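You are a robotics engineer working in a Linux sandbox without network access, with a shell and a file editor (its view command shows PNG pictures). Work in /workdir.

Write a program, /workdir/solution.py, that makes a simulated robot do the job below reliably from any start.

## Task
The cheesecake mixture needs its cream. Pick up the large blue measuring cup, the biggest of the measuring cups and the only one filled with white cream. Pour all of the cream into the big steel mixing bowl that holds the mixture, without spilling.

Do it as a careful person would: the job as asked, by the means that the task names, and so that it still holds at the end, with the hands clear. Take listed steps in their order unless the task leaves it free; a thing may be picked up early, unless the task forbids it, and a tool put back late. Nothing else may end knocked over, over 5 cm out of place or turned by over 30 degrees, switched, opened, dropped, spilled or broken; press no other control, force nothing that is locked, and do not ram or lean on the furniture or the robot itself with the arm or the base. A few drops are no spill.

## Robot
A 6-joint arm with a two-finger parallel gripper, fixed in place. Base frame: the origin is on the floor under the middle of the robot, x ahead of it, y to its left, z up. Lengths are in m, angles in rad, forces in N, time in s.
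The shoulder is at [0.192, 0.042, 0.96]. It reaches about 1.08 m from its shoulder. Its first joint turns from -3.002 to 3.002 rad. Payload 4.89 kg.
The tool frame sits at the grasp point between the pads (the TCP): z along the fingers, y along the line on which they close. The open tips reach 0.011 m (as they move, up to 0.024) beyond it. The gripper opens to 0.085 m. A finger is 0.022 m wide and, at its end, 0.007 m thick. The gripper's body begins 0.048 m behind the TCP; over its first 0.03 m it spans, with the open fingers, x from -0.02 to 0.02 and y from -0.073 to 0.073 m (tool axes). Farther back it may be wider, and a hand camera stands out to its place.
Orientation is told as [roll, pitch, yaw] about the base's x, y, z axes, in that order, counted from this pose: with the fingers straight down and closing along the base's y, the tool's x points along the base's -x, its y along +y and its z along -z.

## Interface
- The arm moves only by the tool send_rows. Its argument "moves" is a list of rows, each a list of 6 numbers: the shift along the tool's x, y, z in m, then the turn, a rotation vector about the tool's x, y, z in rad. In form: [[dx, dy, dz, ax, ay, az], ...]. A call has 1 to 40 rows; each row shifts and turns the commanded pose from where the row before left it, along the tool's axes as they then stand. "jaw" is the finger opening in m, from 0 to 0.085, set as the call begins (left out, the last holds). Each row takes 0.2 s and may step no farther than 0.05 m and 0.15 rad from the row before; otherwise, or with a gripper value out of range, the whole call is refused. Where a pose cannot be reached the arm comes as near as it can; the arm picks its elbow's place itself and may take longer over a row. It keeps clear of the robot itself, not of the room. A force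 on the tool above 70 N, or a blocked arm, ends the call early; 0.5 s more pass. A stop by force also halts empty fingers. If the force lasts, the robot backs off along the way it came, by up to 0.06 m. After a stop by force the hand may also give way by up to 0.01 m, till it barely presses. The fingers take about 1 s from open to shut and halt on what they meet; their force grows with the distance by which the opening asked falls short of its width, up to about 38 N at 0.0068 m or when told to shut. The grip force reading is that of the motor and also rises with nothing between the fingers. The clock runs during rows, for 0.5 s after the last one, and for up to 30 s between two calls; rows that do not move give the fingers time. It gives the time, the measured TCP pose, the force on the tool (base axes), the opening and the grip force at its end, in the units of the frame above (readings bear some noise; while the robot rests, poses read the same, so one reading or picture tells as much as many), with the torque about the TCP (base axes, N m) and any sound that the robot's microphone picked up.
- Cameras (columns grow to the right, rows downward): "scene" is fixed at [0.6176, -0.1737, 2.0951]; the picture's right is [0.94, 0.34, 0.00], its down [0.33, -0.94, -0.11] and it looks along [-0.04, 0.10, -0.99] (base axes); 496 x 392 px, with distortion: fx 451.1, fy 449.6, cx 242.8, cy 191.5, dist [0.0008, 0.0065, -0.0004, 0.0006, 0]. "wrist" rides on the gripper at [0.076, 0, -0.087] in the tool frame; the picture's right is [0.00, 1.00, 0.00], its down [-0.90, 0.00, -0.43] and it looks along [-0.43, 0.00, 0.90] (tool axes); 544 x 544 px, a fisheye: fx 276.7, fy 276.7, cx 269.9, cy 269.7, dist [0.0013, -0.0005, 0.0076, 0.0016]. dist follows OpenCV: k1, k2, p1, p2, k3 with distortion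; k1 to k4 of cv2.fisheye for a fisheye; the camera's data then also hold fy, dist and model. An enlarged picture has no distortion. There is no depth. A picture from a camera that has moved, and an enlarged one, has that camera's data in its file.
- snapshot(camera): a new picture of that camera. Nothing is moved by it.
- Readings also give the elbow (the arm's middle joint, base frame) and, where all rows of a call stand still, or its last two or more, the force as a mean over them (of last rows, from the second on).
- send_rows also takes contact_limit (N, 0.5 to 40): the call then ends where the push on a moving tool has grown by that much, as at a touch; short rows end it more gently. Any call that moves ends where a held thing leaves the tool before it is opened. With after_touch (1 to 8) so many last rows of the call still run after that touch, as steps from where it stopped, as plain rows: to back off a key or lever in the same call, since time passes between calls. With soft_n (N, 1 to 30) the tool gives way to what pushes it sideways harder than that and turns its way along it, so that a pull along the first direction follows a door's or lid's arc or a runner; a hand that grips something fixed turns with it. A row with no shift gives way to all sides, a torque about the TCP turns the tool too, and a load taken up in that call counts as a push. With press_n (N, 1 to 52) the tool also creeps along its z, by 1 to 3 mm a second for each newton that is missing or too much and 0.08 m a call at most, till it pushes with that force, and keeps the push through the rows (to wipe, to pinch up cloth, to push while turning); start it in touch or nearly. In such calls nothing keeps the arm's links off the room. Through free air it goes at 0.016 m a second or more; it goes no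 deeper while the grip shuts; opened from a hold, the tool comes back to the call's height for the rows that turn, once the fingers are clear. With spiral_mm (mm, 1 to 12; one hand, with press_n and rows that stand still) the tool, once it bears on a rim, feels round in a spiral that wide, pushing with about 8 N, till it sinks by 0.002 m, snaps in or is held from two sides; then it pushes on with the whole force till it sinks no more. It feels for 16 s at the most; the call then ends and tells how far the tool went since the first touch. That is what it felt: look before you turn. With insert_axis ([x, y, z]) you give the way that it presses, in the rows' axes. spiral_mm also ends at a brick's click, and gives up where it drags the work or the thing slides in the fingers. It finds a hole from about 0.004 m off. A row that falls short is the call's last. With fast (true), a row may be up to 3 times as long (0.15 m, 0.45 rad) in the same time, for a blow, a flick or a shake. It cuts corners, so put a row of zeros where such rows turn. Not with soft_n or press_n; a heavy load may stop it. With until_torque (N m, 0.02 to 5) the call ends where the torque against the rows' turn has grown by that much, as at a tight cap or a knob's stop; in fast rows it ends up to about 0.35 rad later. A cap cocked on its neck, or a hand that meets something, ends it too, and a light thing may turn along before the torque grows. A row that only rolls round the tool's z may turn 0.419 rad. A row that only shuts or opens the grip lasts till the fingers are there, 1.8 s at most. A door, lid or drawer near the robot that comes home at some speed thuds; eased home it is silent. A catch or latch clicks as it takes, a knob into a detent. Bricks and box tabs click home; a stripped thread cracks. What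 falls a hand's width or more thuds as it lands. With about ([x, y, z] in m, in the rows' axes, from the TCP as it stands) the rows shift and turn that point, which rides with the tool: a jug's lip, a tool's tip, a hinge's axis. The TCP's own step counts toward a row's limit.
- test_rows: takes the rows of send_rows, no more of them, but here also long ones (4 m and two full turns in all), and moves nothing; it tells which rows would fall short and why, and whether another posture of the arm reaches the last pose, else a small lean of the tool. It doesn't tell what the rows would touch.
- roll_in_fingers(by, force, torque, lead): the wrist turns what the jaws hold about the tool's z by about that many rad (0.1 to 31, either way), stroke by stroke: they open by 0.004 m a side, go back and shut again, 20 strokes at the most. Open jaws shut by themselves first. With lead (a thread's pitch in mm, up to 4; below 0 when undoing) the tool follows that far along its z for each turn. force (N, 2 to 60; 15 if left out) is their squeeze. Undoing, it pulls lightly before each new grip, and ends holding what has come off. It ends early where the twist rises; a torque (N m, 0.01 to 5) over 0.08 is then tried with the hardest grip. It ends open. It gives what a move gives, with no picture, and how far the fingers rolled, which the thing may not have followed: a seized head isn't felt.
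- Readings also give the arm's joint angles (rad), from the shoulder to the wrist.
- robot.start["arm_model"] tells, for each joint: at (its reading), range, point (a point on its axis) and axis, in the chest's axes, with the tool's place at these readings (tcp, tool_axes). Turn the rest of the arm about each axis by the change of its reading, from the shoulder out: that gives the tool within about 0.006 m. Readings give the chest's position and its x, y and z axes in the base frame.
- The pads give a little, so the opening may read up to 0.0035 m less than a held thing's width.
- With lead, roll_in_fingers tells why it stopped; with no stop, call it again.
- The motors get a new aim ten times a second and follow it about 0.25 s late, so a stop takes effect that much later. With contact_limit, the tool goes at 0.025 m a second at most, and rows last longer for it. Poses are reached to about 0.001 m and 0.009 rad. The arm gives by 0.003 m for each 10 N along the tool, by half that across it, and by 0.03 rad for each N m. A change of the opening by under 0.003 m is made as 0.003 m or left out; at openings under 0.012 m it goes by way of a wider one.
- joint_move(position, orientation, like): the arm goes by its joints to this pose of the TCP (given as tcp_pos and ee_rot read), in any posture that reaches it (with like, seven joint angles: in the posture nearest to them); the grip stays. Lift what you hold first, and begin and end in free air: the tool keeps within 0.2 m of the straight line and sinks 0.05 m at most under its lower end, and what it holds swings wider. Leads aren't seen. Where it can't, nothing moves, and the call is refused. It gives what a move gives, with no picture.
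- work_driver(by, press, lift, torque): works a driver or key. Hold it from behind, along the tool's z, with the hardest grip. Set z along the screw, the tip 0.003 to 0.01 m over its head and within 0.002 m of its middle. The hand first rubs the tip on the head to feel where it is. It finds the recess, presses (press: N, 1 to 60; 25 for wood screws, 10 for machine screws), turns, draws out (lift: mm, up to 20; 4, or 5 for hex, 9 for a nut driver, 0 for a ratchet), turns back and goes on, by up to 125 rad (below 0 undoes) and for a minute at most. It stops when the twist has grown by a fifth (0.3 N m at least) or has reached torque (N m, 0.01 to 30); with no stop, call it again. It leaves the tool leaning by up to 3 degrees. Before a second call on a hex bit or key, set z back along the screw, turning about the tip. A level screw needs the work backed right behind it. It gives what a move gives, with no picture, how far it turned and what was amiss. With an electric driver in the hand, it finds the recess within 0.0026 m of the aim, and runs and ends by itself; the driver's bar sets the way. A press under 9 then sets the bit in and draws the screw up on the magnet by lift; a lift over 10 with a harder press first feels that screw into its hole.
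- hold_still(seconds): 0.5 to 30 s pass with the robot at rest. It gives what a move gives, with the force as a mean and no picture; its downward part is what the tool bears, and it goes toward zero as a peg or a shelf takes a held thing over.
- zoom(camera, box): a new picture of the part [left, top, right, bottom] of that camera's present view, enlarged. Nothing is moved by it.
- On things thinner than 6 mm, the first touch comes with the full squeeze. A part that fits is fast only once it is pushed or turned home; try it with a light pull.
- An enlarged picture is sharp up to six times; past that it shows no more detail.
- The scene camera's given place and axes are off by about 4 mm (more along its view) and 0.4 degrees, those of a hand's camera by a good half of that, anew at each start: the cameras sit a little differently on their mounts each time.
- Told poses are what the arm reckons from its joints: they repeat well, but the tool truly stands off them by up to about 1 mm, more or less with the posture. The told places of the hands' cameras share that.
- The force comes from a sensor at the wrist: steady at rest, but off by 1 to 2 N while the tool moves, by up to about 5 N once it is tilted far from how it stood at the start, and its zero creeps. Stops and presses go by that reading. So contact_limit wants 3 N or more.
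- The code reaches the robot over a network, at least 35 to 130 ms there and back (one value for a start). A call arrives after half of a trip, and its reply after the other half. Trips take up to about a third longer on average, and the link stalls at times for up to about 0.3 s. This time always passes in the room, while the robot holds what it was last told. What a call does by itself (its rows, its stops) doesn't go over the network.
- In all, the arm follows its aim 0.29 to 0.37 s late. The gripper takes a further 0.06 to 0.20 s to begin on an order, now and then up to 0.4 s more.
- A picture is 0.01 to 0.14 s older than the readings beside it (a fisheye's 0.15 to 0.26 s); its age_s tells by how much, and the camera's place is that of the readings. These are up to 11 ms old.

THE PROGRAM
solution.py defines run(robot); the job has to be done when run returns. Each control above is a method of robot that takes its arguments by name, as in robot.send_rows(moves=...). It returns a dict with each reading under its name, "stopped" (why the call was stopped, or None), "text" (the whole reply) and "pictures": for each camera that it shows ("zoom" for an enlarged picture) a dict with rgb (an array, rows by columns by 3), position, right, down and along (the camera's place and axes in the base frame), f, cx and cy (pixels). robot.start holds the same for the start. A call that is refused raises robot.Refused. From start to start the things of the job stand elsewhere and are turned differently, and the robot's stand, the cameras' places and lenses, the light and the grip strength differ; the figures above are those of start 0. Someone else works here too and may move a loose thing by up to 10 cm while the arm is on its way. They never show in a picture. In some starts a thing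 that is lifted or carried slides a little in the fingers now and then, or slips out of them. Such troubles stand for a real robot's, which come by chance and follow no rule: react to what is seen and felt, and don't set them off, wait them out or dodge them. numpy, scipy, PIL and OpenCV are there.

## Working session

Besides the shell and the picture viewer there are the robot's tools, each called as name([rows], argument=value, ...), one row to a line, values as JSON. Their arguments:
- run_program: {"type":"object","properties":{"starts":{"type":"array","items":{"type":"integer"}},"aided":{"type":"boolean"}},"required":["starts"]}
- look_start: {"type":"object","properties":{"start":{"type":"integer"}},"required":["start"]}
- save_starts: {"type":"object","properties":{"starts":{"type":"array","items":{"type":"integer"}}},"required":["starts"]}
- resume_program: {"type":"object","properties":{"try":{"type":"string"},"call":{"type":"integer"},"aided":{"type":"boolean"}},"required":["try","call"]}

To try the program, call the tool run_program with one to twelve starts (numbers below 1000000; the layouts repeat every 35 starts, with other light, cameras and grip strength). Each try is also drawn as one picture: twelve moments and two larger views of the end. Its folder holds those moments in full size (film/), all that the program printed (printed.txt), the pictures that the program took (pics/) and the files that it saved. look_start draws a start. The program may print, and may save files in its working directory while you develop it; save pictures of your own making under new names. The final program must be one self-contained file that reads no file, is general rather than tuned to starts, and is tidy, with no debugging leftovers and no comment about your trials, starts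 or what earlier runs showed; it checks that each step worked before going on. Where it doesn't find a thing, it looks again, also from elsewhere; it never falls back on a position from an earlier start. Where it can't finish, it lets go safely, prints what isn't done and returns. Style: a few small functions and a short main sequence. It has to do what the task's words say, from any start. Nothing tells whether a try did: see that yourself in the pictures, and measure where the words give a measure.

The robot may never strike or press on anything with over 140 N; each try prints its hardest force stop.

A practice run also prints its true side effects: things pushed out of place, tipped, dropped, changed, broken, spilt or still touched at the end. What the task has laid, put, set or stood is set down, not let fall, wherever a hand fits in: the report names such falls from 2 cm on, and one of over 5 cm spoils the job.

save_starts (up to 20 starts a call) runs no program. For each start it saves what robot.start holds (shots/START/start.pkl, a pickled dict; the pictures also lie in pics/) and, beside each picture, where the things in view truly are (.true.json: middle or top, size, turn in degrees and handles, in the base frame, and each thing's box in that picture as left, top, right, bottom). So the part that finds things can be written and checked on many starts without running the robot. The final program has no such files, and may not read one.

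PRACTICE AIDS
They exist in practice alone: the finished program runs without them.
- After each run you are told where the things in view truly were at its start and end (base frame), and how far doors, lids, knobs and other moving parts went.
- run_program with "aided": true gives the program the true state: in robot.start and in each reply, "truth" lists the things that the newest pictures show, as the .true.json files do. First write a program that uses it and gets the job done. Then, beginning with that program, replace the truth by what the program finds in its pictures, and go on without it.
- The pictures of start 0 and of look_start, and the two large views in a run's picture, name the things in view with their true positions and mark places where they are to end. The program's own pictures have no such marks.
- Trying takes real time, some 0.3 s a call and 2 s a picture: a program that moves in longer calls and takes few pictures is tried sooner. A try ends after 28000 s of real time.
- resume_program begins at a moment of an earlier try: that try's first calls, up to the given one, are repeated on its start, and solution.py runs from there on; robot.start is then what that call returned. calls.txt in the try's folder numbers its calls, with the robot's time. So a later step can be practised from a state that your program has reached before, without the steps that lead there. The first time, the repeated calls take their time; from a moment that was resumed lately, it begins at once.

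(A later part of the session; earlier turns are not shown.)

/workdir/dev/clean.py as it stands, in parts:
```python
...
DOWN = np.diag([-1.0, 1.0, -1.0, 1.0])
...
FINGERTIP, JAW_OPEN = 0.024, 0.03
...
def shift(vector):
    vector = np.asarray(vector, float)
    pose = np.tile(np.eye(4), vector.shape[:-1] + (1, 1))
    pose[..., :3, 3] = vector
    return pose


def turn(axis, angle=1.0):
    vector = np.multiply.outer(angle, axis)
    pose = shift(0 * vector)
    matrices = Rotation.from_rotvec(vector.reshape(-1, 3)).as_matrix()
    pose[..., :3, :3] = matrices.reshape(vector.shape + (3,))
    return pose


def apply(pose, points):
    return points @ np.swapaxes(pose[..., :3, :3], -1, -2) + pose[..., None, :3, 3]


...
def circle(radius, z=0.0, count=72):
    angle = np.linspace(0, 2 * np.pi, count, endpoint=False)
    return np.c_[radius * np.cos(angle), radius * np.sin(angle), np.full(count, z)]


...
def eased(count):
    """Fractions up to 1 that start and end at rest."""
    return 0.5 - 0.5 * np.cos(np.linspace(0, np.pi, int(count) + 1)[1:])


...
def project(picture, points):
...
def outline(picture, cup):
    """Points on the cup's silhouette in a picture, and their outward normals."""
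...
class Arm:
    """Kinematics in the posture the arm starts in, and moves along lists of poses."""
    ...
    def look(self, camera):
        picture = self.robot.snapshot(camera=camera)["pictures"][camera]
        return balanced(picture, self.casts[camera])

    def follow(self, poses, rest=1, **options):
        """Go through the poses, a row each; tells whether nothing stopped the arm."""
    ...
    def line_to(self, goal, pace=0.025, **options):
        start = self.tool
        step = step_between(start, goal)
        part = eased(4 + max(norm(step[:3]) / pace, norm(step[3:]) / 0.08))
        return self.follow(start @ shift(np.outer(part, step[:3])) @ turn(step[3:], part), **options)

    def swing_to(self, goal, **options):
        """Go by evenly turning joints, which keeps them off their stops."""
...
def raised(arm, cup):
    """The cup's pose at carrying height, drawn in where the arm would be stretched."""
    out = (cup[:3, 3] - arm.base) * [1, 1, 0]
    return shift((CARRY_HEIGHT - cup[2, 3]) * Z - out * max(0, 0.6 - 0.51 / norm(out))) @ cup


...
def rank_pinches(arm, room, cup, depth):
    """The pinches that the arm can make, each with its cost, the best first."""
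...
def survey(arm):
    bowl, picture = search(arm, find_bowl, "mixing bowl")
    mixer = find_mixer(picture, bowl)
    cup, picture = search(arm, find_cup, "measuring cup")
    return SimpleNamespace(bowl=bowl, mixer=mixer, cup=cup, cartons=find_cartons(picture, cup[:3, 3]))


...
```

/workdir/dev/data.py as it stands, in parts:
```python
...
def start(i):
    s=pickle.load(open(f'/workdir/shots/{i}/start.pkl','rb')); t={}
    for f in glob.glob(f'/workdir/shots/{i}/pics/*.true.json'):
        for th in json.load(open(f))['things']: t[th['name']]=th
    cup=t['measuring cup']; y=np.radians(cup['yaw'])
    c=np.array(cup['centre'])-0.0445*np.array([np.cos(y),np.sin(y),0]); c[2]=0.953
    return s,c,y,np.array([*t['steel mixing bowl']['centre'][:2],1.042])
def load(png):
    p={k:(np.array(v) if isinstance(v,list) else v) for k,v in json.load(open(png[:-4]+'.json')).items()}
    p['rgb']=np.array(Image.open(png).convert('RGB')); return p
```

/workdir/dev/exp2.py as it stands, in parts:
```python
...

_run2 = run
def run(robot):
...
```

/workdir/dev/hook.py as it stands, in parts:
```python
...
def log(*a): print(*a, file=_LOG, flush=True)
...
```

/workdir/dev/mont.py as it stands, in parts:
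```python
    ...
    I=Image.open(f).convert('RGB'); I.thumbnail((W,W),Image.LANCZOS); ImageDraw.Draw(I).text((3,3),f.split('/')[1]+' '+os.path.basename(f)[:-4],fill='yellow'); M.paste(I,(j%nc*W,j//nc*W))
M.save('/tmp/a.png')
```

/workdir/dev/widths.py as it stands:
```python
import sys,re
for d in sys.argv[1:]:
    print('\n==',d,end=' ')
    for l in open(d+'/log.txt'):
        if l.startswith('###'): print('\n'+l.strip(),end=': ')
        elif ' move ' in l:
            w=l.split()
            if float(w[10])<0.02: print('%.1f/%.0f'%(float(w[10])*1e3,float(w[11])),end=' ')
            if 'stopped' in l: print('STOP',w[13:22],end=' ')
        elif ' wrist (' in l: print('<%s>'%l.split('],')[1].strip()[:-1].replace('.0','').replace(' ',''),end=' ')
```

```bash
cd /workdir; cat > dev/rel.py <<'EOF'
import sys,pickle
sys.path.insert(0,'/workdir/dev')
from clean import *
np.set_printoptions(precision=1,suppress=True,linewidth=200)
for d in sys.argv[1:]:
    st,out=pickle.load(open(d+'/out.pkl','rb')); print('==',d)
    for o in out:
        c=o['truth'].get('measuring cup')
        if o['camera']!='wrist' or not c or o['state']['grip_width']>0.06: continue
        tool=shift(o['state']['tcp_pos'])@turn(Rotation.from_euler('xyz',o['state']['ee_rot']).as_rotvec())@DOWN
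        print(o['n'],'centre in tool mm',apply(inv(tool),np.array(c['centre']))[0]*1e3,'yaw',c['yaw'],'tilt',c['tilt'],'g in tool',(-tool[2,:3]).round(2).tolist(), c.get('foot_top_z'))
EOF
python3 dev/rel.py runs/011* runs/009_start{0,25,5}; grep move runs/011_start3/log.txt | cut -c1-110
```

```text
== runs/011_start22
9 centre in tool mm [-18.8  28.2  28.1] yaw -142.0 tilt 0 g in tool [0.32, 0.34, 0.88] [0.9, 0.955]
== runs/011_start3
9 centre in tool mm [21.5 -7.8 35.9] yaw 4.0 tilt 0 g in tool [0.15, 0.5, 0.85] [0.9, 0.955]
11 centre in tool mm [21.5 -6.6 35.7] yaw 4.0 tilt 0 g in tool [0.16, 0.5, 0.85] [0.939, 0.996]
13 centre in tool mm [21.2 -7.5 36.1] yaw 4.0 tilt 0 g in tool [0.14, 0.5, 0.85] [1.107, 1.163]
15 centre in tool mm [20.3 -4.2 37.6] yaw 31.0 tilt 6 g in tool [0.15, 0.5, 0.85] [1.099, 1.17]
22 centre in tool mm [21.  -2.8 35.9] yaw 33.0 tilt 9 g in tool [0.16, 0.5, 0.85] [1.093, 1.173]
24 centre in tool mm [20.5 -1.8 36. ] yaw 6.0 tilt 10 g in tool [0.15, 0.5, 0.85] [1.09, 1.174]
26 centre in tool mm [20.4 -2.  36.8] yaw 6.0 tilt 10 g in tool [0.15, 0.5, 0.85] [0.922, 1.007]
== runs/011_start5
9 centre in tool mm [21.7  6.9 38.7] yaw -66.0 tilt 0 g in tool [0.16, -0.5, 0.85] [0.9, 0.955]
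11 centre in tool mm [21.4  7.1 39.9] yaw -66.0 tilt 1 g in tool [0.15, -0.5, 0.85] [0.94, 0.997]
13 centre in tool mm [21.7  5.8 39.3] yaw -66.0 tilt 1 g in tool [0.14, -0.5, 0.85] [1.102, 1.16]
15 centre in tool mm [22.   6.3 39.2] yaw -31.0 tilt 1 g in tool [0.15, -0.5, 0.85] [1.103, 1.161]
22 centre in tool mm [22.3  6.8 38.9] yaw -31.0 tilt 1 g in tool [0.16, -0.49, 0.86] [1.104, 1.161]
24 centre in tool mm [21.6  5.9 39.6] yaw -66.0 tilt 1 g in tool [0.15, -0.5, 0.85] [1.103, 1.16]
26 centre in tool mm [21.9  6.7 39.1] yaw -66.0 tilt 1 g in tool [0.15, -0.5, 0.85] [0.939, 0.996]
== runs/011_start8
9 centre in tool mm [11.5 28.1 25.1] yaw 60.0 tilt 0 g in tool [-0.0, 0.34, 0.94] [0.9, 0.955]
11 centre in tool mm [11.3 28.9 25.5] yaw 59.0 tilt 0 g in tool [0.0, 0.34, 0.94] [0.939, 0.995]
13 centre in tool mm [11.8 28.3 26. ] yaw 60.0 tilt 1 g in tool [0.0, 0.34, 0.94] [1.104, 1.161]
15 centre in tool mm [11.5 28.4 25.4] yaw 65.0 tilt 0 g in tool [-0.0, 0.34, 0.94] [1.103, 1.159]
22 centre in tool mm [12.5 28.3 20.8] yaw 66.0 tilt 2 g in tool [0.01, 0.35, 0.94] [1.107, 1.169]
24 centre in tool mm [13.2 28.1 21.8] yaw 60.0 tilt 1 g in tool [-0.0, 0.34, 0.94] [1.106, 1.166]
26 centre in tool mm [12.5 28.  21. ] yaw 60.0 tilt 1 g in tool [0.0, 0.34, 0.94] [0.942, 1.002]
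== runs/009_start0
7 centre in tool mm [  4.  -66.6 131.8] yaw 13.0 tilt 0 g in tool [0.34, 0.08, 0.94] [0.9, 0.955]
9 centre in tool mm [-11.5 -69.2  84.8] yaw 13.0 tilt 0 g in tool [0.34, 0.08, 0.94] [0.9, 0.955]
11 centre in tool mm [-25.3 -72.1  46.9] yaw 13.0 tilt 0 g in tool [0.34, 0.08, 0.94] [0.9, 0.955]
13 centre in tool mm [-26.5 -67.3  47.3] yaw 14.0 tilt 0 g in tool [0.34, 0.08, 0.94] [0.9, 0.955]
15 centre in tool mm [-26.3 -66.9  48.3] yaw 13.0 tilt 1 g in tool [0.32, 0.08, 0.94] [0.938, 0.998]
17 centre in tool mm [-25.1 -68.8  47.8] yaw 10.0 tilt 2 g in tool [0.31, 0.09, 0.95] [1.106, 1.166]
19 centre in tool mm [-24.6 -70.   45.9] yaw -41.0 tilt 3 g in tool [0.29, 0.12, 0.95] [1.107, 1.172]
26 centre in tool mm [-25.  -70.7  44.6] yaw -41.0 tilt 4 g in tool [0.29, 0.11, 0.95] [1.107, 1.175]
28 centre in tool mm [-25.4 -70.7  44.9] yaw 0.0 tilt 4 g in tool [0.29, 0.12, 0.95] [1.107, 1.175]
30 centre in tool mm [-25.4 -70.8  44.8] yaw 4.0 tilt 1 g in tool [0.22, 0.06, 0.97] [0.939, 0.999]
== runs/009_start25
7 centre in tool mm [ 40.7 -23.4 126.5] yaw -4.0 tilt 0 g in tool [0.64, 0.08, 0.77] [0.9, 0.955]
9 centre in tool mm [  9.1 -26.8  88.1] yaw -4.0 tilt 0 g in tool [0.64, 0.07, 0.76] [0.9, 0.955]
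11 centre in tool mm [-15.5 -29.9  58. ] yaw -4.0 tilt 0 g in tool [0.64, 0.08, 0.76] [0.9, 0.955]
13 centre in tool mm [-18.  -25.2  59.6] yaw 0.0 tilt 0 g in tool [0.64, 0.08, 0.76] [0.9, 0.955]
15 centre in tool mm [-17.4 -26.   59.2] yaw -3.0 tilt 1 g in tool [0.63, 0.08, 0.78] [0.938, 0.998]
17 centre in tool mm [-16.9 -25.9  59.8] yaw -3.0 tilt 1 g in tool [0.63, 0.09, 0.77] [1.109, 1.168]
19 centre in tool mm [-15.8 -26.8  58.1] yaw -24.0 tilt 1 g in tool [0.64, 0.1, 0.77] [1.108, 1.167]
26 centre in tool mm [-19.  -27.   60.1] yaw -22.0 tilt 6 g in tool [0.64, 0.09, 0.77] [1.102, 1.177]
28 centre in tool mm [ -9.6 -24.8  70.3] yaw -3.0 tilt 2 g in tool [0.63, 0.09, 0.77] [1.093, 1.156]
30 centre in tool mm [ -6.2 -23.8  72.3] yaw -3.0 tilt 4 g in tool [0.64, 0.1, 0.76] [0.928, 0.998]
== runs/009_start5
7 centre in tool mm [  6.8 -64.2 138.9] yaw -66.0 tilt 0 g in tool [0.34, 0.07, 0.94] [0.9, 0.955]
9 centre in tool mm [-10.4 -67.   92.3] yaw -66.0 tilt 0 g in tool [0.34, 0.08, 0.94] [0.9, 0.955]
11 centre in tool mm [-23.2 -71.   54.1] yaw -66.0 tilt 0 g in tool [0.34, 0.07, 0.94] [0.9, 0.955]
13 centre in tool mm [-23.6 -69.5  54.5] yaw -66.0 tilt 0 g in tool [0.34, 0.08, 0.94] [0.9, 0.955]
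15 centre in tool mm [-23.  -68.8  57.1] yaw -66.0 tilt 2 g in tool [0.32, 0.08, 0.94] [0.936, 0.998]
17 centre in tool mm [-22.1 -68.8  57.2] yaw -66.0 tilt 1 g in tool [0.32, 0.11, 0.94] [1.103, 1.163]
19 centre in tool mm [-22.6 -68.8  57.2] yaw -39.0 tilt 2 g in tool [0.31, 0.1, 0.94] [1.103, 1.165]
26 centre in tool mm [-22.5 -68.7  56.4] yaw -39.0 tilt 1 g in tool [0.32, 0.1, 0.94] [1.102, 1.163]
28 centre in tool mm [-21.9 -69.3  56.6] yaw -66.0 tilt 2 g in tool [0.31, 0.1, 0.95] [1.104, 1.166]
30 centre in tool mm [-21.9 -68.5  56.6] yaw -66.0 tilt 2 g in tool [0.31, 0.11, 0.94] [0.939, 1.0]
3 move 23 7.2 [0.828, -0.2977, 1.1169] [-0.8, -0.9, 0.7] 0.0853 0.0 
5 move 9 14.4 [0.8625, -0.2701, 1.1652] [-0.8, -1.7, -1.4] 0.026 0.0 
6 move 11 17.4 [0.8559, -0.2454, 1.0001] [-1.3, -1.8, -0.8] 0.026 0.1 
7 move 6 20.3 [0.8626, -0.2694, 0.9579] [-1.3, -1.3, -0.4] 0.026 0.1 
8 move 1 21.9 [0.8626, -0.2692, 0.958] [-1.1, -1.8, 0.2] 0.0064 40.4 
10 move 11 25.1 [0.8625, -0.2704, 0.9976] [-1.3, -1.4, -2.3] 0.0064 39.9 
12 move 17 29.4 [0.8646, -0.2692, 1.165] [-0.7, -0.9, -2.2] 0.0064 40.0 
14 move 29 36.3 [0.864, 0.2143, 1.1671] [-1.3, -1.7, -1.4] 0.0064 40.1 
17 move 5 38.4 [0.8641, 0.2145, 1.1658] [-1.4, -1.9, -1.9] 0.0064 39.9 
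18 move 40 47.2 [0.8102, 0.1612, 1.1781] [-1.1, -1.8, -0.3] 0.0064 39.7 
19 move 40 56.0 [0.7518, 0.1026, 1.1827] [-2.4, -1.4, -1.8] 0.0064 39.3 
20 move 15 59.8 [0.7518, 0.1026, 1.1828] [-2.3, -1.3, -1.9] 0.0064 39.0 
21 move 36 67.8 [0.8645, 0.2149, 1.1655] [-0.7, -1.5, -0.7] 0.0064 38.8 
23 move 29 74.5 [0.8616, -0.2703, 1.1648] [-1.2, -1.3, -1.5] 0.0064 39.6 
25 move 16 78.7 [0.8624, -0.2688, 0.9974] [-0.9, -1.8, -1.2] 0.0064 38.8 
27 move 5 80.6 [0.8633, -0.2696, 0.9982] [-0.8, -1.6, -0.6] 0.0064 39.4 
28 move 6 83.4 [0.8626, -0.2694, 0.9581] [-1.4, -1.4, -1.0] 0.0064 39.7 {'stopped': "stopped in row 6: the for
29 move 1 84.8 [0.8623, -0.2695, 0.9584] [-1.0, -1.6, -0.7] 0.026 0.0 
30 move 7 87.0 [0.855, -0.2445, 1.0018] [-0.5, -2.0, -1.1] 0.026 0.1 
31 move 11 90.0 [0.8547, -0.2442, 1.1599] [-1.0, -1.3, -1.5] 0.026 0.1 
32 move 9 92.5 [0.8273, -0.2985, 1.1153] [0.1, -0.3, -0.4] 0.0853 0.0 
34 move 23 98.8 [0.3023, -0.3643, 1.3299] [0.2, -0.6, 0.2] 0.0853 0.1 
```

View /workdir/runs/011_start3/film.png

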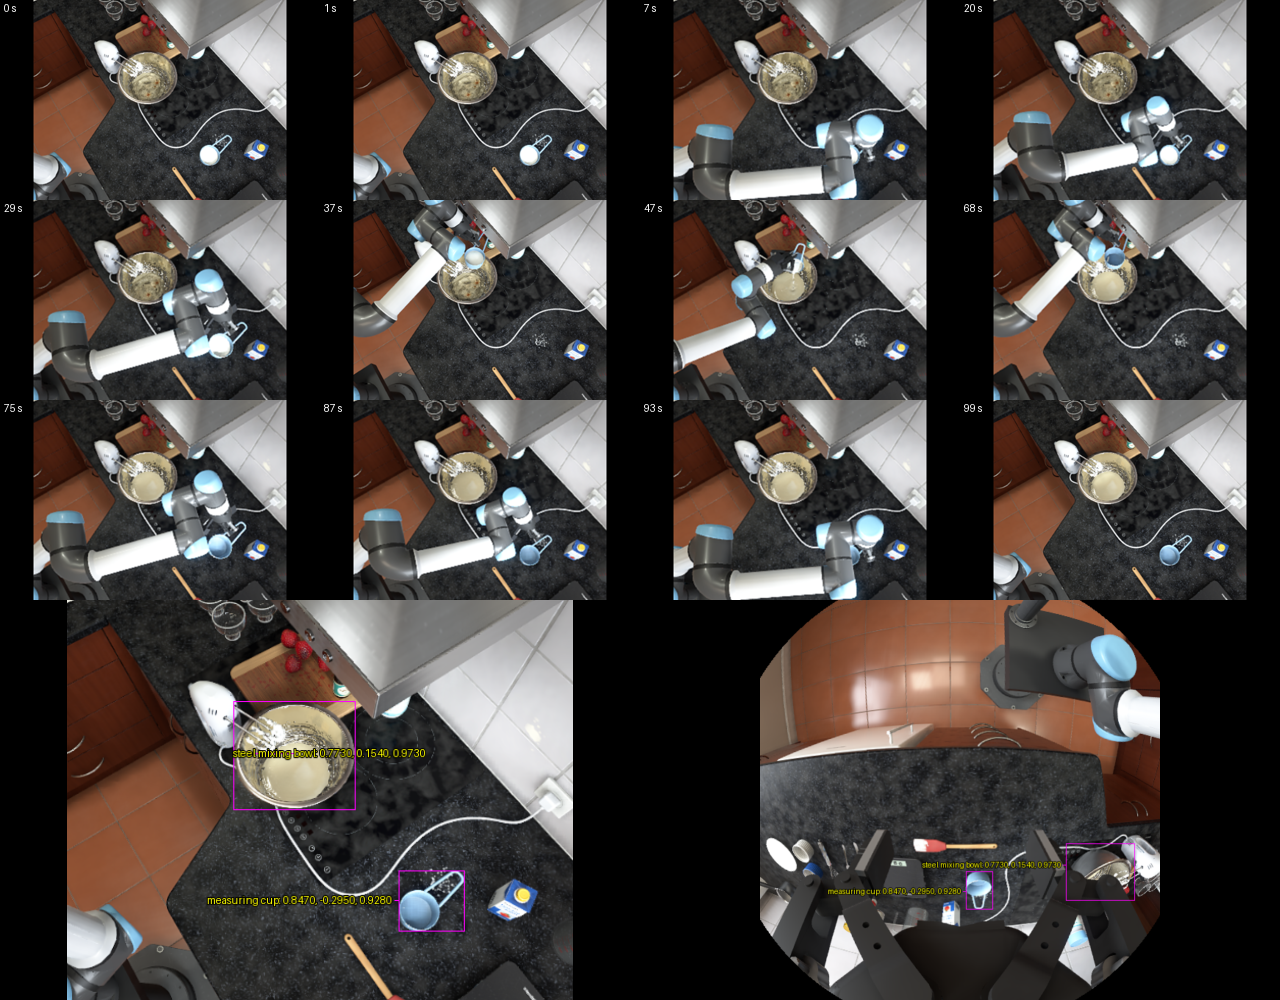

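```bash
cd /workdir; python3 - <<'EOF'
s=open('dev/exp2.py').read()
open('dev/exp2_lib.py','w').write(s[:s.index('_run2 = run')])
EOF
cat > dev/exp3.py <<'EOF'

def true_cup():
    t = _OUT[-1]['truth']['measuring cup']
    return shift([*t['centre'][:2], 0.953]) @ turn(Z, np.radians(t['yaw'])) @ shift(-0.0445 * X)

def run(robot):
    arm = Arm(robot); home = arm.tool
    room = survey(arm)
    room.cup = true_cup()
    grip0 = rank_pinches(arm, room, room.cup, 0.016)[0][1] @ shift(0.008 * Z)
    arm.swing_to(raised(arm, room.cup) @ grip0, jaw=JAW_OPEN)
    arm.line_to(room.cup @ grip0 @ shift(-0.05 * Z))
    for jaw in (0.003, 0.0, 0.003, 0.0):
        log('### jaw', jaw)
        arm.look('wrist'); cup = true_cup()
        arm.line_to(cup @ grip0 @ shift(-0.05 * Z))
        arm.line_to(cup @ grip0)
        arm.follow([], jaw=jaw)
        ok = arm.line_to(shift(0.03 * Z) @ cup @ grip0, pace=0.01)
        for k in range(5):
            if not ok: break
            a = eased(22) * 2 * np.pi
            ok = arm.follow(shift(np.c_[0.04 * (np.cos(a) - 1), 0.03 * np.sin(a), 0.03 + 0 * a]) @ cup @ turn(Z, 0.2 * np.sin(a)) @ grip0)
            arm.look('wrist')
        if ok: arm.line_to(cup @ grip0, pace=0.008)
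        arm.follow([], jaw=JAW_OPEN)
        arm.line_to(arm.tool @ shift(-0.05 * Z))
    arm.line_to(raised(arm, arm.tool)); arm.swing_to(home)
EOF
cat dev/clean.py dev/exp2_lib.py dev/exp3.py dev/hook.py > solution.py
```

```text
(no output)
```

run_program(starts=[22,3,2], aided=true)

```text
start 22: the program ran to its end; ended at 184 s after 78 calls; force stops 0; side effects: none; picture: runs/012_start22/film.png
truly, at the start (base frame, m): measuring cup middle [0.835, -0.209, 0.928], turned -141.0 degrees; steel mixing bowl middle [0.823, 0.204, 0.973], turned -90.0 degrees
truly, at the end (base frame, m): measuring cup middle [0.833, -0.209, 0.928], turned -142.0 degrees; steel mixing bowl middle [0.823, 0.204, 0.973], turned -90.0 degrees
truly, parts that move: hob power key slides from 0 (shut) to 2 (open) mm: -0 at the start, -0 to -0 on the way, -0 at the end; hob plus key slides from 0 (shut) to 2 (open) mm: -0 at the start, -0 to -0 on the way, -0 at the end; hob minus key slides from 0 (shut) to 2 (open) mm: -0 at the start, -0 to -0 on the way, -0 at the end; back right ring key slides from 0 (shut) to 2 (open) mm: -0 at the start, -0 to -0 on the way, -0 at the end; front right ring key slides from 0 (shut) to 2 (open) mm: -0 at the start, -0 to -0 on the way, -0 at the end; top baking drawer slides from 0 (shut) to 380 (open) mm: 0 at the start, 0 to 0 on the way, 0 at the end; kitchen scale tare button slides from 0 (shut) to 2 (open) mm: -0 at the start, -0 to -0 on the way, -0 at the end; back left ring key slides from 0 (shut) to 2 (open) mm: -0 at the start, -0 to -0 on the way, -0 at the end

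start 3: the program ran to its end; ended at 157 s after 67 calls; force stops 0; side effects: none; picture: runs/012_start3/film.png
truly, at the start (base frame, m): measuring cup middle [0.847, -0.295, 0.928], turned 4.0 degrees; steel mixing bowl middle [0.773, 0.154, 0.973], turned -90.0 degrees
truly, at the end (base frame, m): measuring cup middle [0.858, -0.301, 0.928], turned -2.0 degrees; steel mixing bowl middle [0.773, 0.154, 0.973], turned -90.0 degrees
truly, parts that move: hob power key slides from 0 (shut) to 2 (open) mm: -0 at the start, -0 to -0 on the way, -0 at the end; hob plus key slides from 0 (shut) to 2 (open) mm: -0 at the start, -0 to -0 on the way, -0 at the end; hob minus key slides from 0 (shut) to 2 (open) mm: -0 at the start, -0 to -0 on the way, -0 at the end; back right ring key slides from 0 (shut) to 2 (open) mm: -0 at the start, -0 to -0 on the way, -0 at the end; front right ring key slides from 0 (shut) to 2 (open) mm: -0 at the start, -0 to -0 on the way, -0 at the end; back left ring key slides from 0 (shut) to 2 (open) mm: -0 at the start, -0 to -0 on the way, -0 at the end; top baking drawer slides from 0 (shut) to 380 (open) mm: 0 at the start, 0 to 0 on the way, 0 at the end; front left ring key slides from 0 (shut) to 2 (open) mm: -0 at the start, -0 to -0 on the way, -0 at the end

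start 2: the program ran to its end; ended at 189 s after 78 calls; force stops 0; side effects: none; picture: runs/012_start2/film.png
truly, at the start (base frame, m): measuring cup middle [0.791, -0.248, 0.928], turned -80.0 degrees; steel mixing bowl middle [0.773, 0.204, 0.973], turned -90.0 degrees; beater middle [0.706, 0.309, 1.057], turned 19.0 degrees
truly, at the end (base frame, m): measuring cup middle [0.79, -0.25, 0.928], turned -84.0 degrees; steel mixing bowl middle [0.773, 0.204, 0.973], turned -90.0 degrees; beater middle [0.706, 0.309, 1.057], turned 19.0 degrees
truly, parts that move: hob power key slides from 0 (shut) to 2 (open) mm: -0 at the start, -0 to -0 on the way, -0 at the end; hob plus key slides from 0 (shut) to 2 (open) mm: -0 at the start, -0 to -0 on the way, -0 at the end; hob minus key slides from 0 (shut) to 2 (open) mm: -0 at the start, -0 to -0 on the way, -0 at the end; kitchen scale tare button slides from 0 (shut) to 2 (open) mm: -0 at the start, -0 to -0 on the way, -0 at the end; back right ring key slides from 0 (shut) to 2 (open) mm: -0 at the start, -0 to -0 on the way, -0 at the end; front right ring key slides from 0 (shut) to 2 (open) mm: -0 at the start, -0 to -0 on the way, -0 at the end; top baking drawer slides from 0 (shut) to 380 (open) mm: 0 at the start, 0 to 0 on the way, 0 at the end; back left ring key slides from 0 (shut) to 2 (open) mm: -0 at the start, -0 to -0 on the way, -0 at the end
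```

```bash
cd /workdir; python3 dev/widths.py runs/012*; echo; python3 dev/rel.py runs/012* | cut -c1-70
```

```text
== runs/012_start2 
### jaw 0.003: <-80,0> 6.2/23 6.2/23 6.2/22 <-81,0> 6.2/23 <-80,0> 6.2/22 <-81,1> 6.2/23 <-81,1> 6.2/23 <-81,1> 6.2/23 
### jaw 0.0: <-81,0> 6.2/24 6.2/23 6.2/23 <-82,0> 6.2/24 <-82,1> 6.2/23 <-81,1> 6.2/24 <-82,0> 6.2/23 <-81,1> 6.2/23 
### jaw 0.003: <-82,0> 6.2/22 6.2/21 6.2/22 <-83,1> 6.2/22 <-82,0> 6.2/22 <-83,1> 6.2/22 <-83,1> 6.2/22 <-82,1> 6.2/22 
### jaw 0.0: <-83,0> 6.2/23 6.2/24 6.2/23 <-84,0> 6.2/22 <-84,0> 6.2/22 <-84,1> 6.2/23 <-83,1> 6.2/24 <-84,1> 6.2/23 
== runs/012_start22 
### jaw 0.003: <-141,0> 6.2/37 6.2/36 6.2/36 <-142,0> 6.2/36 <-142,0> 6.2/37 <-141,1> 6.2/36 <-142,0> 6.2/37 <-142,1> 6.2/37 
### jaw 0.0: <-141,0> 6.2/37 6.2/37 6.2/37 <-141,0> 6.2/37 <-142,1> 6.2/37 <-141,1> 6.2/37 <-142,1> 6.2/37 <-142,5> 6.2/36 
### jaw 0.003: <-141,0> 6.2/36 6.2/36 6.2/36 <-142,0> 6.2/35 <-142,5> 6.2/36 <-142,6> 6.2/36 <-142,6> 6.2/36 <-142,6> 6.2/35 
### jaw 0.0: <-141,0> 6.2/36 6.2/37 6.2/37 <-142,0> 6.2/38 <-142,5> 6.2/37 <-142,19> 6.2/37 <-142,19> 6.2/38 <-142,19> 6.2/37 
== runs/012_start3 
### jaw 0.003: <4,0> 6.4/40 6.4/40 6.4/40 <4,0> 6.4/40 <4,0> 6.4/40 <4,11> 6.4/40 <4,11> 6.4/39 <4,14> 6.4/40 
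### jaw 0.0: <4,0> 6.4/40 0.0/33 STOP ["'stopped", 'in', 'row', '8:', 'the', 'held', 'thing', 'left', 'the'] 
### jaw 0.003: <-2,0> 6.4/39 6.4/39 6.4/39 <-2,0> 6.4/39 <-3,0> 6.4/39 <-2,1> 6.4/39 <-2,4> 6.4/39 <-2,10> 6.4/39 
### jaw 0.0: <-2,0> 6.4/39 6.4/40 6.4/40 <-2,9> 6.4/40 <-2,9> 6.4/40 <-2,8> 6.4/40 <-2,13> 6.4/40 <-2,13> 6.4/40 
== runs/012_start2
5 centre in tool mm [-21.9 -21.6  69.9] yaw -80.0 tilt 0 g in tool [-0
11 centre in tool mm [-19.9 -21.7  21. ] yaw -81.0 tilt 0 g in tool [-
13 centre in tool mm [-20.1 -21.9  20.9] yaw -80.0 tilt 0 g in tool [-
15 centre in tool mm [-20.6 -21.6  21.3] yaw -81.0 tilt 1 g in tool [-
17 centre in tool mm [-20.  -20.8  21.7] yaw -81.0 tilt 1 g in tool [-
19 centre in tool mm [-20.1 -21.5  21.7] yaw -81.0 tilt 1 g in tool [-
23 centre in tool mm [-19.1 -21.4  71.4] yaw -81.0 tilt 0 g in tool [-
29 centre in tool mm [-20.4 -22.1  20.5] yaw -82.0 tilt 0 g in tool [-
31 centre in tool mm [-20.4 -22.   20.7] yaw -82.0 tilt 1 g in tool [-
33 centre in tool mm [-21.3 -21.3  20.8] yaw -81.0 tilt 1 g in tool [-
35 centre in tool mm [-21.2 -22.   21. ] yaw -82.0 tilt 0 g in tool [-
37 centre in tool mm [-20.9 -21.4  20.9] yaw -81.0 tilt 1 g in tool [-
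41 centre in tool mm [-20.8 -21.8  71. ] yaw -82.0 tilt 0 g in tool [-
47 centre in tool mm [-19.4 -21.8  21.9] yaw -83.0 tilt 1 g in tool [-
49 centre in tool mm [-19.6 -21.8  21.1] yaw -82.0 tilt 0 g in tool [-
51 centre in tool mm [-20.  -22.2  22. ] yaw -83.0 tilt 1 g in tool [-
53 centre in tool mm [-19.9 -21.4  21.5] yaw -83.0 tilt 1 g in tool [-
55 centre in tool mm [-19.2 -21.3  21.6] yaw -82.0 tilt 1 g in tool [-
59 centre in tool mm [-19.7 -21.3  70.1] yaw -83.0 tilt 0 g in tool [-
65 centre in tool mm [-19.9 -21.5  20. ] yaw -84.0 tilt 0 g in tool [-
67 centre in tool mm [-20.1 -21.3  20.1] yaw -84.0 tilt 0 g in tool [-
69 centre in tool mm [-20.2 -21.4  20. ] yaw -84.0 tilt 1 g in tool [-
71 centre in tool mm [-20.2 -21.2  20.4] yaw -83.0 tilt 1 g in tool [-
73 centre in tool mm [-19.9 -21.5  20.5] yaw -84.0 tilt 1 g in tool [-
== runs/012_start22
5 centre in tool mm [-13.3 -16.2  76. ] yaw -141.0 tilt 0 g in tool [0
11 centre in tool mm [-12.4 -16.8  27.3] yaw -142.0 tilt 0 g in tool [
13 centre in tool mm [-12.5 -16.8  27.7] yaw -142.0 tilt 0 g in tool [
15 centre in tool mm [-12.5 -16.4  27.4] yaw -141.0 tilt 1 g in tool [
17 centre in tool mm [-12.4 -16.9  27.2] yaw -142.0 tilt 0 g in tool [
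19 centre in tool mm [-12.2 -17.2  27.3] yaw -142.0 tilt 1 g in tool [
23 centre in tool mm [-12.3 -17.4  77.2] yaw -141.0 tilt 0 g in tool [
29 centre in tool mm [-12.2 -17.1  27. ] yaw -141.0 tilt 0 g in tool [
31 centre in tool mm [-12.9 -16.6  26.5] yaw -142.0 tilt 1 g in tool [
33 centre in tool mm [-12.4 -16.9  26.8] yaw -141.0 tilt 1 g in tool [
35 centre in tool mm [-12.4 -16.6  26.8] yaw -142.0 tilt 1 g in tool [
37 centre in tool mm [-12.2 -14.4  28.1] yaw -142.0 tilt 5 g in tool [
41 centre in tool mm [-11.8 -17.1  77. ] yaw -141.0 tilt 0 g in tool [
47 centre in tool mm [-13.7 -17.2  27.4] yaw -142.0 tilt 0 g in tool [
49 centre in tool mm [-12.5 -14.4  29. ] yaw -142.0 tilt 5 g in tool [
51 centre in tool mm [-12.5 -14.3  29.2] yaw -142.0 tilt 6 g in tool [
53 centre in tool mm [-12.7 -14.6  29.2] yaw -142.0 tilt 6 g in tool [
55 centre in tool mm [-12.9 -14.2  29.8] yaw -142.0 tilt 6 g in tool [
59 centre in tool mm [-13.  -17.9  77.5] yaw -141.0 tilt 0 g in tool [
65 centre in tool mm [-14.1 -17.2  27.8] yaw -142.0 tilt 0 g in tool [
67 centre in tool mm [-13.2 -14.8  28.7] yaw -142.0 tilt 5 g in tool [
69 centre in tool mm [-11.3  -7.5  33.4] yaw -142.0 tilt 19 g in tool 
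71 centre in tool mm [-11.4  -7.6  32.5] yaw -142.0 tilt 19 g in tool 
73 centre in tool mm [-11.3  -7.4  33.1] yaw -142.0 tilt 19 g in tool 
== runs/012_start3
5 centre in tool mm [ 29.4 -17.8  68.1] yaw 4.0 tilt 0 g in tool [0.34
11 centre in tool mm [ 28.5 -17.4  18.6] yaw 4.0 tilt 0 g in tool [0.3
13 centre in tool mm [ 28.3 -17.4  18.4] yaw 4.0 tilt 0 g in tool [0.3
15 centre in tool mm [ 28.1 -11.5  23. ] yaw 4.0 tilt 11 g in tool [0.
17 centre in tool mm [ 27.7 -11.9  22.6] yaw 4.0 tilt 11 g in tool [0.
19 centre in tool mm [28.3 -9.9 23.7] yaw 4.0 tilt 14 g in tool [0.34,
23 centre in tool mm [ 27.2 -16.4  69.1] yaw 4.0 tilt 0 g in tool [0.3
30 centre in tool mm [ 28.4 -20.1 100.8] yaw -2.0 tilt 0 g in tool [0.
36 centre in tool mm [ 29.9 -16.8  18.6] yaw -2.0 tilt 0 g in tool [0.
38 centre in tool mm [ 30.2 -17.2  19.4] yaw -3.0 tilt 0 g in tool [0.
40 centre in tool mm [ 29.4 -16.4  19.6] yaw -2.0 tilt 1 g in tool [0.
42 centre in tool mm [ 29.8 -14.9  20.9] yaw -2.0 tilt 4 g in tool [0.
44 centre in tool mm [ 29.3 -12.4  23.3] yaw -2.0 tilt 10 g in tool [0
48 centre in tool mm [ 29.4 -16.9  67.5] yaw -2.0 tilt 0 g in tool [0.
54 centre in tool mm [ 28.3 -12.9  22.2] yaw -2.0 tilt 9 g in tool [0.
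56 centre in tool mm [ 28.5 -13.1  22.8] yaw -2.0 tilt 9 g in tool [0.
58 centre in tool mm [ 28.6 -12.9  22.5] yaw -2.0 tilt 8 g in tool [0.
60 centre in tool mm [ 28.5 -11.   23.4] yaw -2.0 tilt 13 g in tool [0
62 centre in tool mm [ 28.1 -11.3  23.6] yaw -2.0 tilt 13 g in tool [0
```

```bash
cd /workdir; cat > dev/showfit.py <<'EOF'
import sys,pickle
sys.path.insert(0,'/workdir/dev')
from clean import *
from PIL import Image
# usage: showfit.py size ncols run:n,n,... ...
size,nc=int(sys.argv[1]),int(sys.argv[2]); tiles=[]
for a in sys.argv[3:]:
    d,ns=a.split(':'); st,out=pickle.load(open('runs/'+d+'/out.pkl','rb'))
    for o in out:
        if (ns=='w' and o['camera']=='wrist') or str(o['n']) in ns.split(','):
            im=np.ascontiguousarray(o['picture']['rgb']).copy()
            if 'fit' in o:
                for p in project(o['picture'],outline(o['picture'],o['fit'][0])[0]): cv2.circle(im,(int(p[0]),int(p[1])),1,(255,0,0),-1)
            c=o['truth'].get('measuring cup',{})
            cv2.putText(im,'%s %d tilt %s %s'%(d,o['n'],c.get('tilt'),'%.2f'%o['fit'][1] if 'fit' in o else ''),(5,20),0,0.7,(255,255,0),2)
            t=np.zeros((544,544,3),np.uint8); t[:im.shape[0],:im.shape[1]]=im[:544,:544]; tiles.append(cv2.resize(t,(size,size),interpolation=cv2.INTER_AREA))
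while len(tiles)%nc: tiles.append(tiles[0]*0)
Image.fromarray(np.vstack([np.hstack(tiles[i:i+nc]) for i in range(0,len(tiles),nc)])).save('/tmp/a.png')
EOF
python3 dev/showfit.py 380 4 011_start3:9,13,15,22 011_start5:9,13,15,22 011_start8:9,13,15,22; python3 - <<'EOF'
import pickle
s=pickle.load(open('/workdir/shots/0/start.pkl','rb')); print(s['arm_model']['range'])
EOF
```

```text
[[-2.96706, 2.96706], [-1.65806, 1.95477], [0.0, 0.0], [0.03491, 2.86234], [-1.15192, 4.76475], [-2.96706, 2.96706], [-3.05433, 3.05433]]
```

View /tmp/a.png

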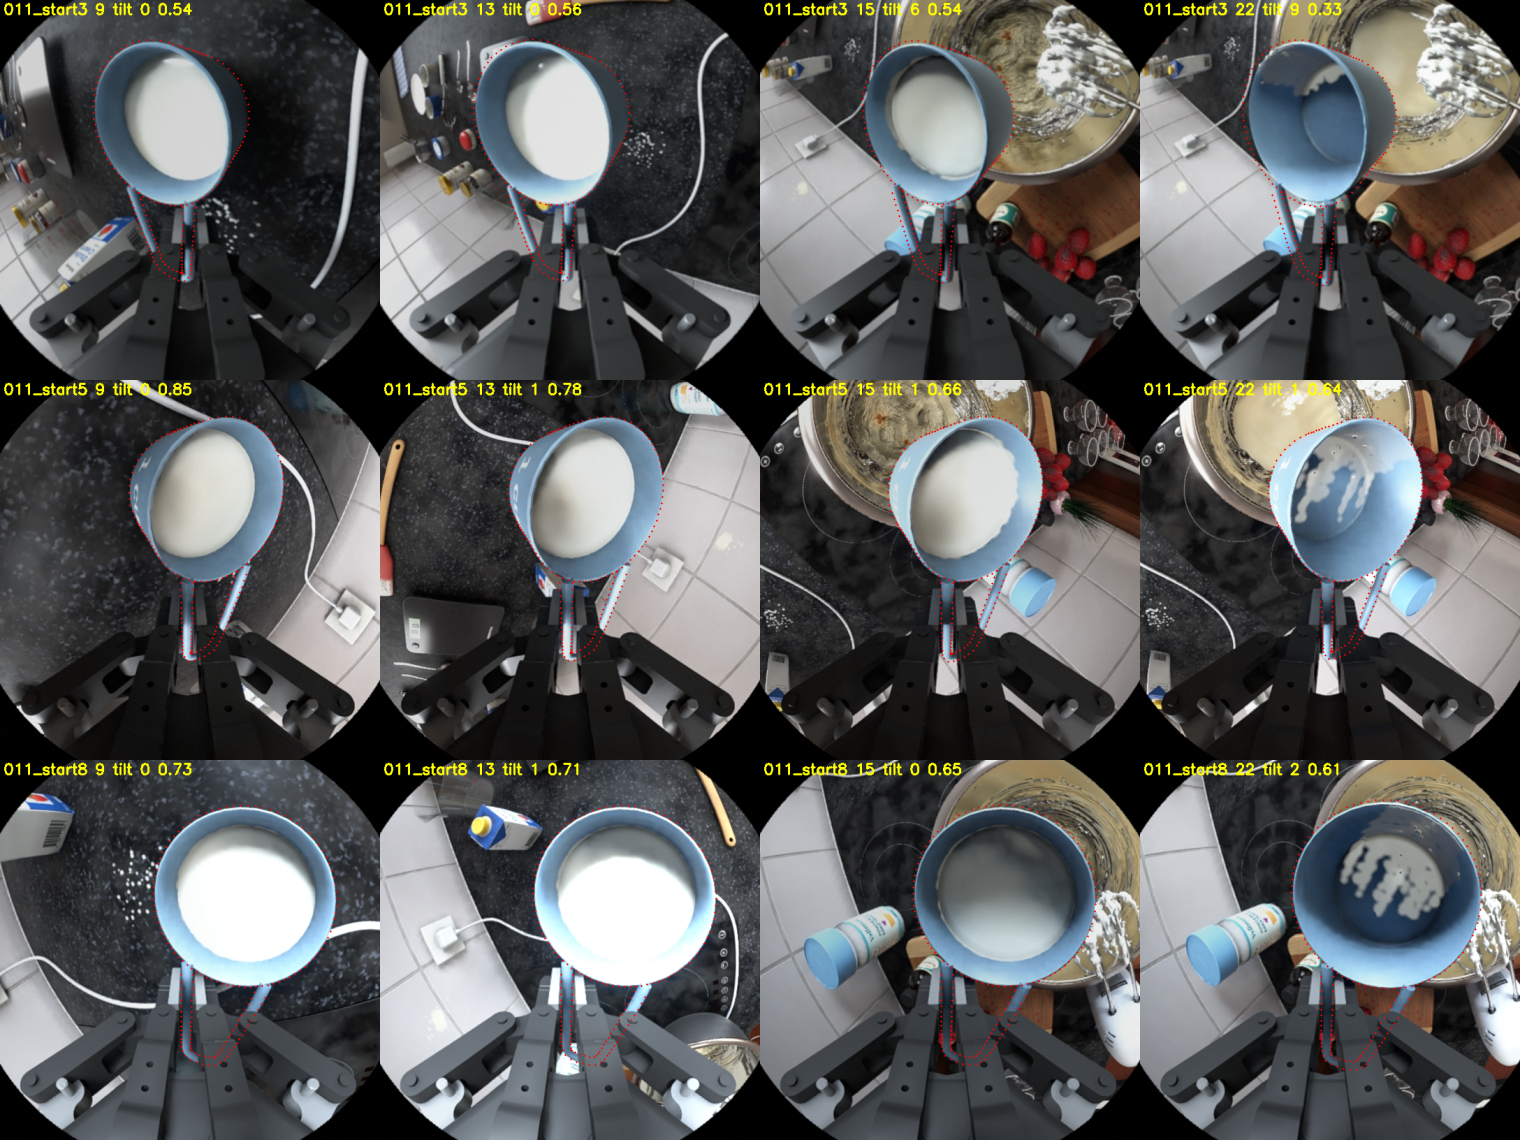

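```bash
cd /workdir; cat dev/t2.py; cat dev/data.py; nproc
```

```text
import sys,time; sys.path.insert(0,'dev')
from data import *
from clean import *
NS=SimpleNamespace
np.set_printoptions(precision=2,suppress=True,linewidth=200)
D=lambda a: round(float(np.degrees(a)))
for i in (map(int,sys.argv[1:]) if len(sys.argv)>1 else range(35)):
    s,c,y,B=start(i); t=time.time()
    arm=Arm(NS(start=s)); p=balanced(s['pictures']['scene'],arm.casts['scene'])
    room=NS(bowl=B,mixer=find_mixer(p,B),cartons=find_cartons(p,c))
    cup=shift(c)@turn(Z,y)
    try: g=best_pinch(arm,room,cup,0.02)
    except Unfinished: print(i,'NONE'); continue
    P=best_pour(arm,room,raised(arm,cup),g)
    print(i,'(%.1f'%P.cost,D(np.arcsin(g[2,0])),D(P.heading),'%.0fs)'%(time.time()-t),end=' ')
import pickle,json,glob,numpy as np
from PIL import Image
def start(i):
    s=pickle.load(open(f'/workdir/shots/{i}/start.pkl','rb')); t={}
    for f in glob.glob(f'/workdir/shots/{i}/pics/*.true.json'):
        for th in json.load(open(f))['things']: t[th['name']]=th
    cup=t['measuring cup']; y=np.radians(cup['yaw'])
    c=np.array(cup['centre'])-0.0445*np.array([np.cos(y),np.sin(y),0]); c[2]=0.953
    return s,c,y,np.array([*t['steel mixing bowl']['centre'][:2],1.042])
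def load(png):
    p={k:(np.array(v) if isinstance(v,list) else v) for k,v in json.load(open(png[:-4]+'.json')).items()}
    p['rgb']=np.array(Image.open(png).convert('RGB')); return p
2
```

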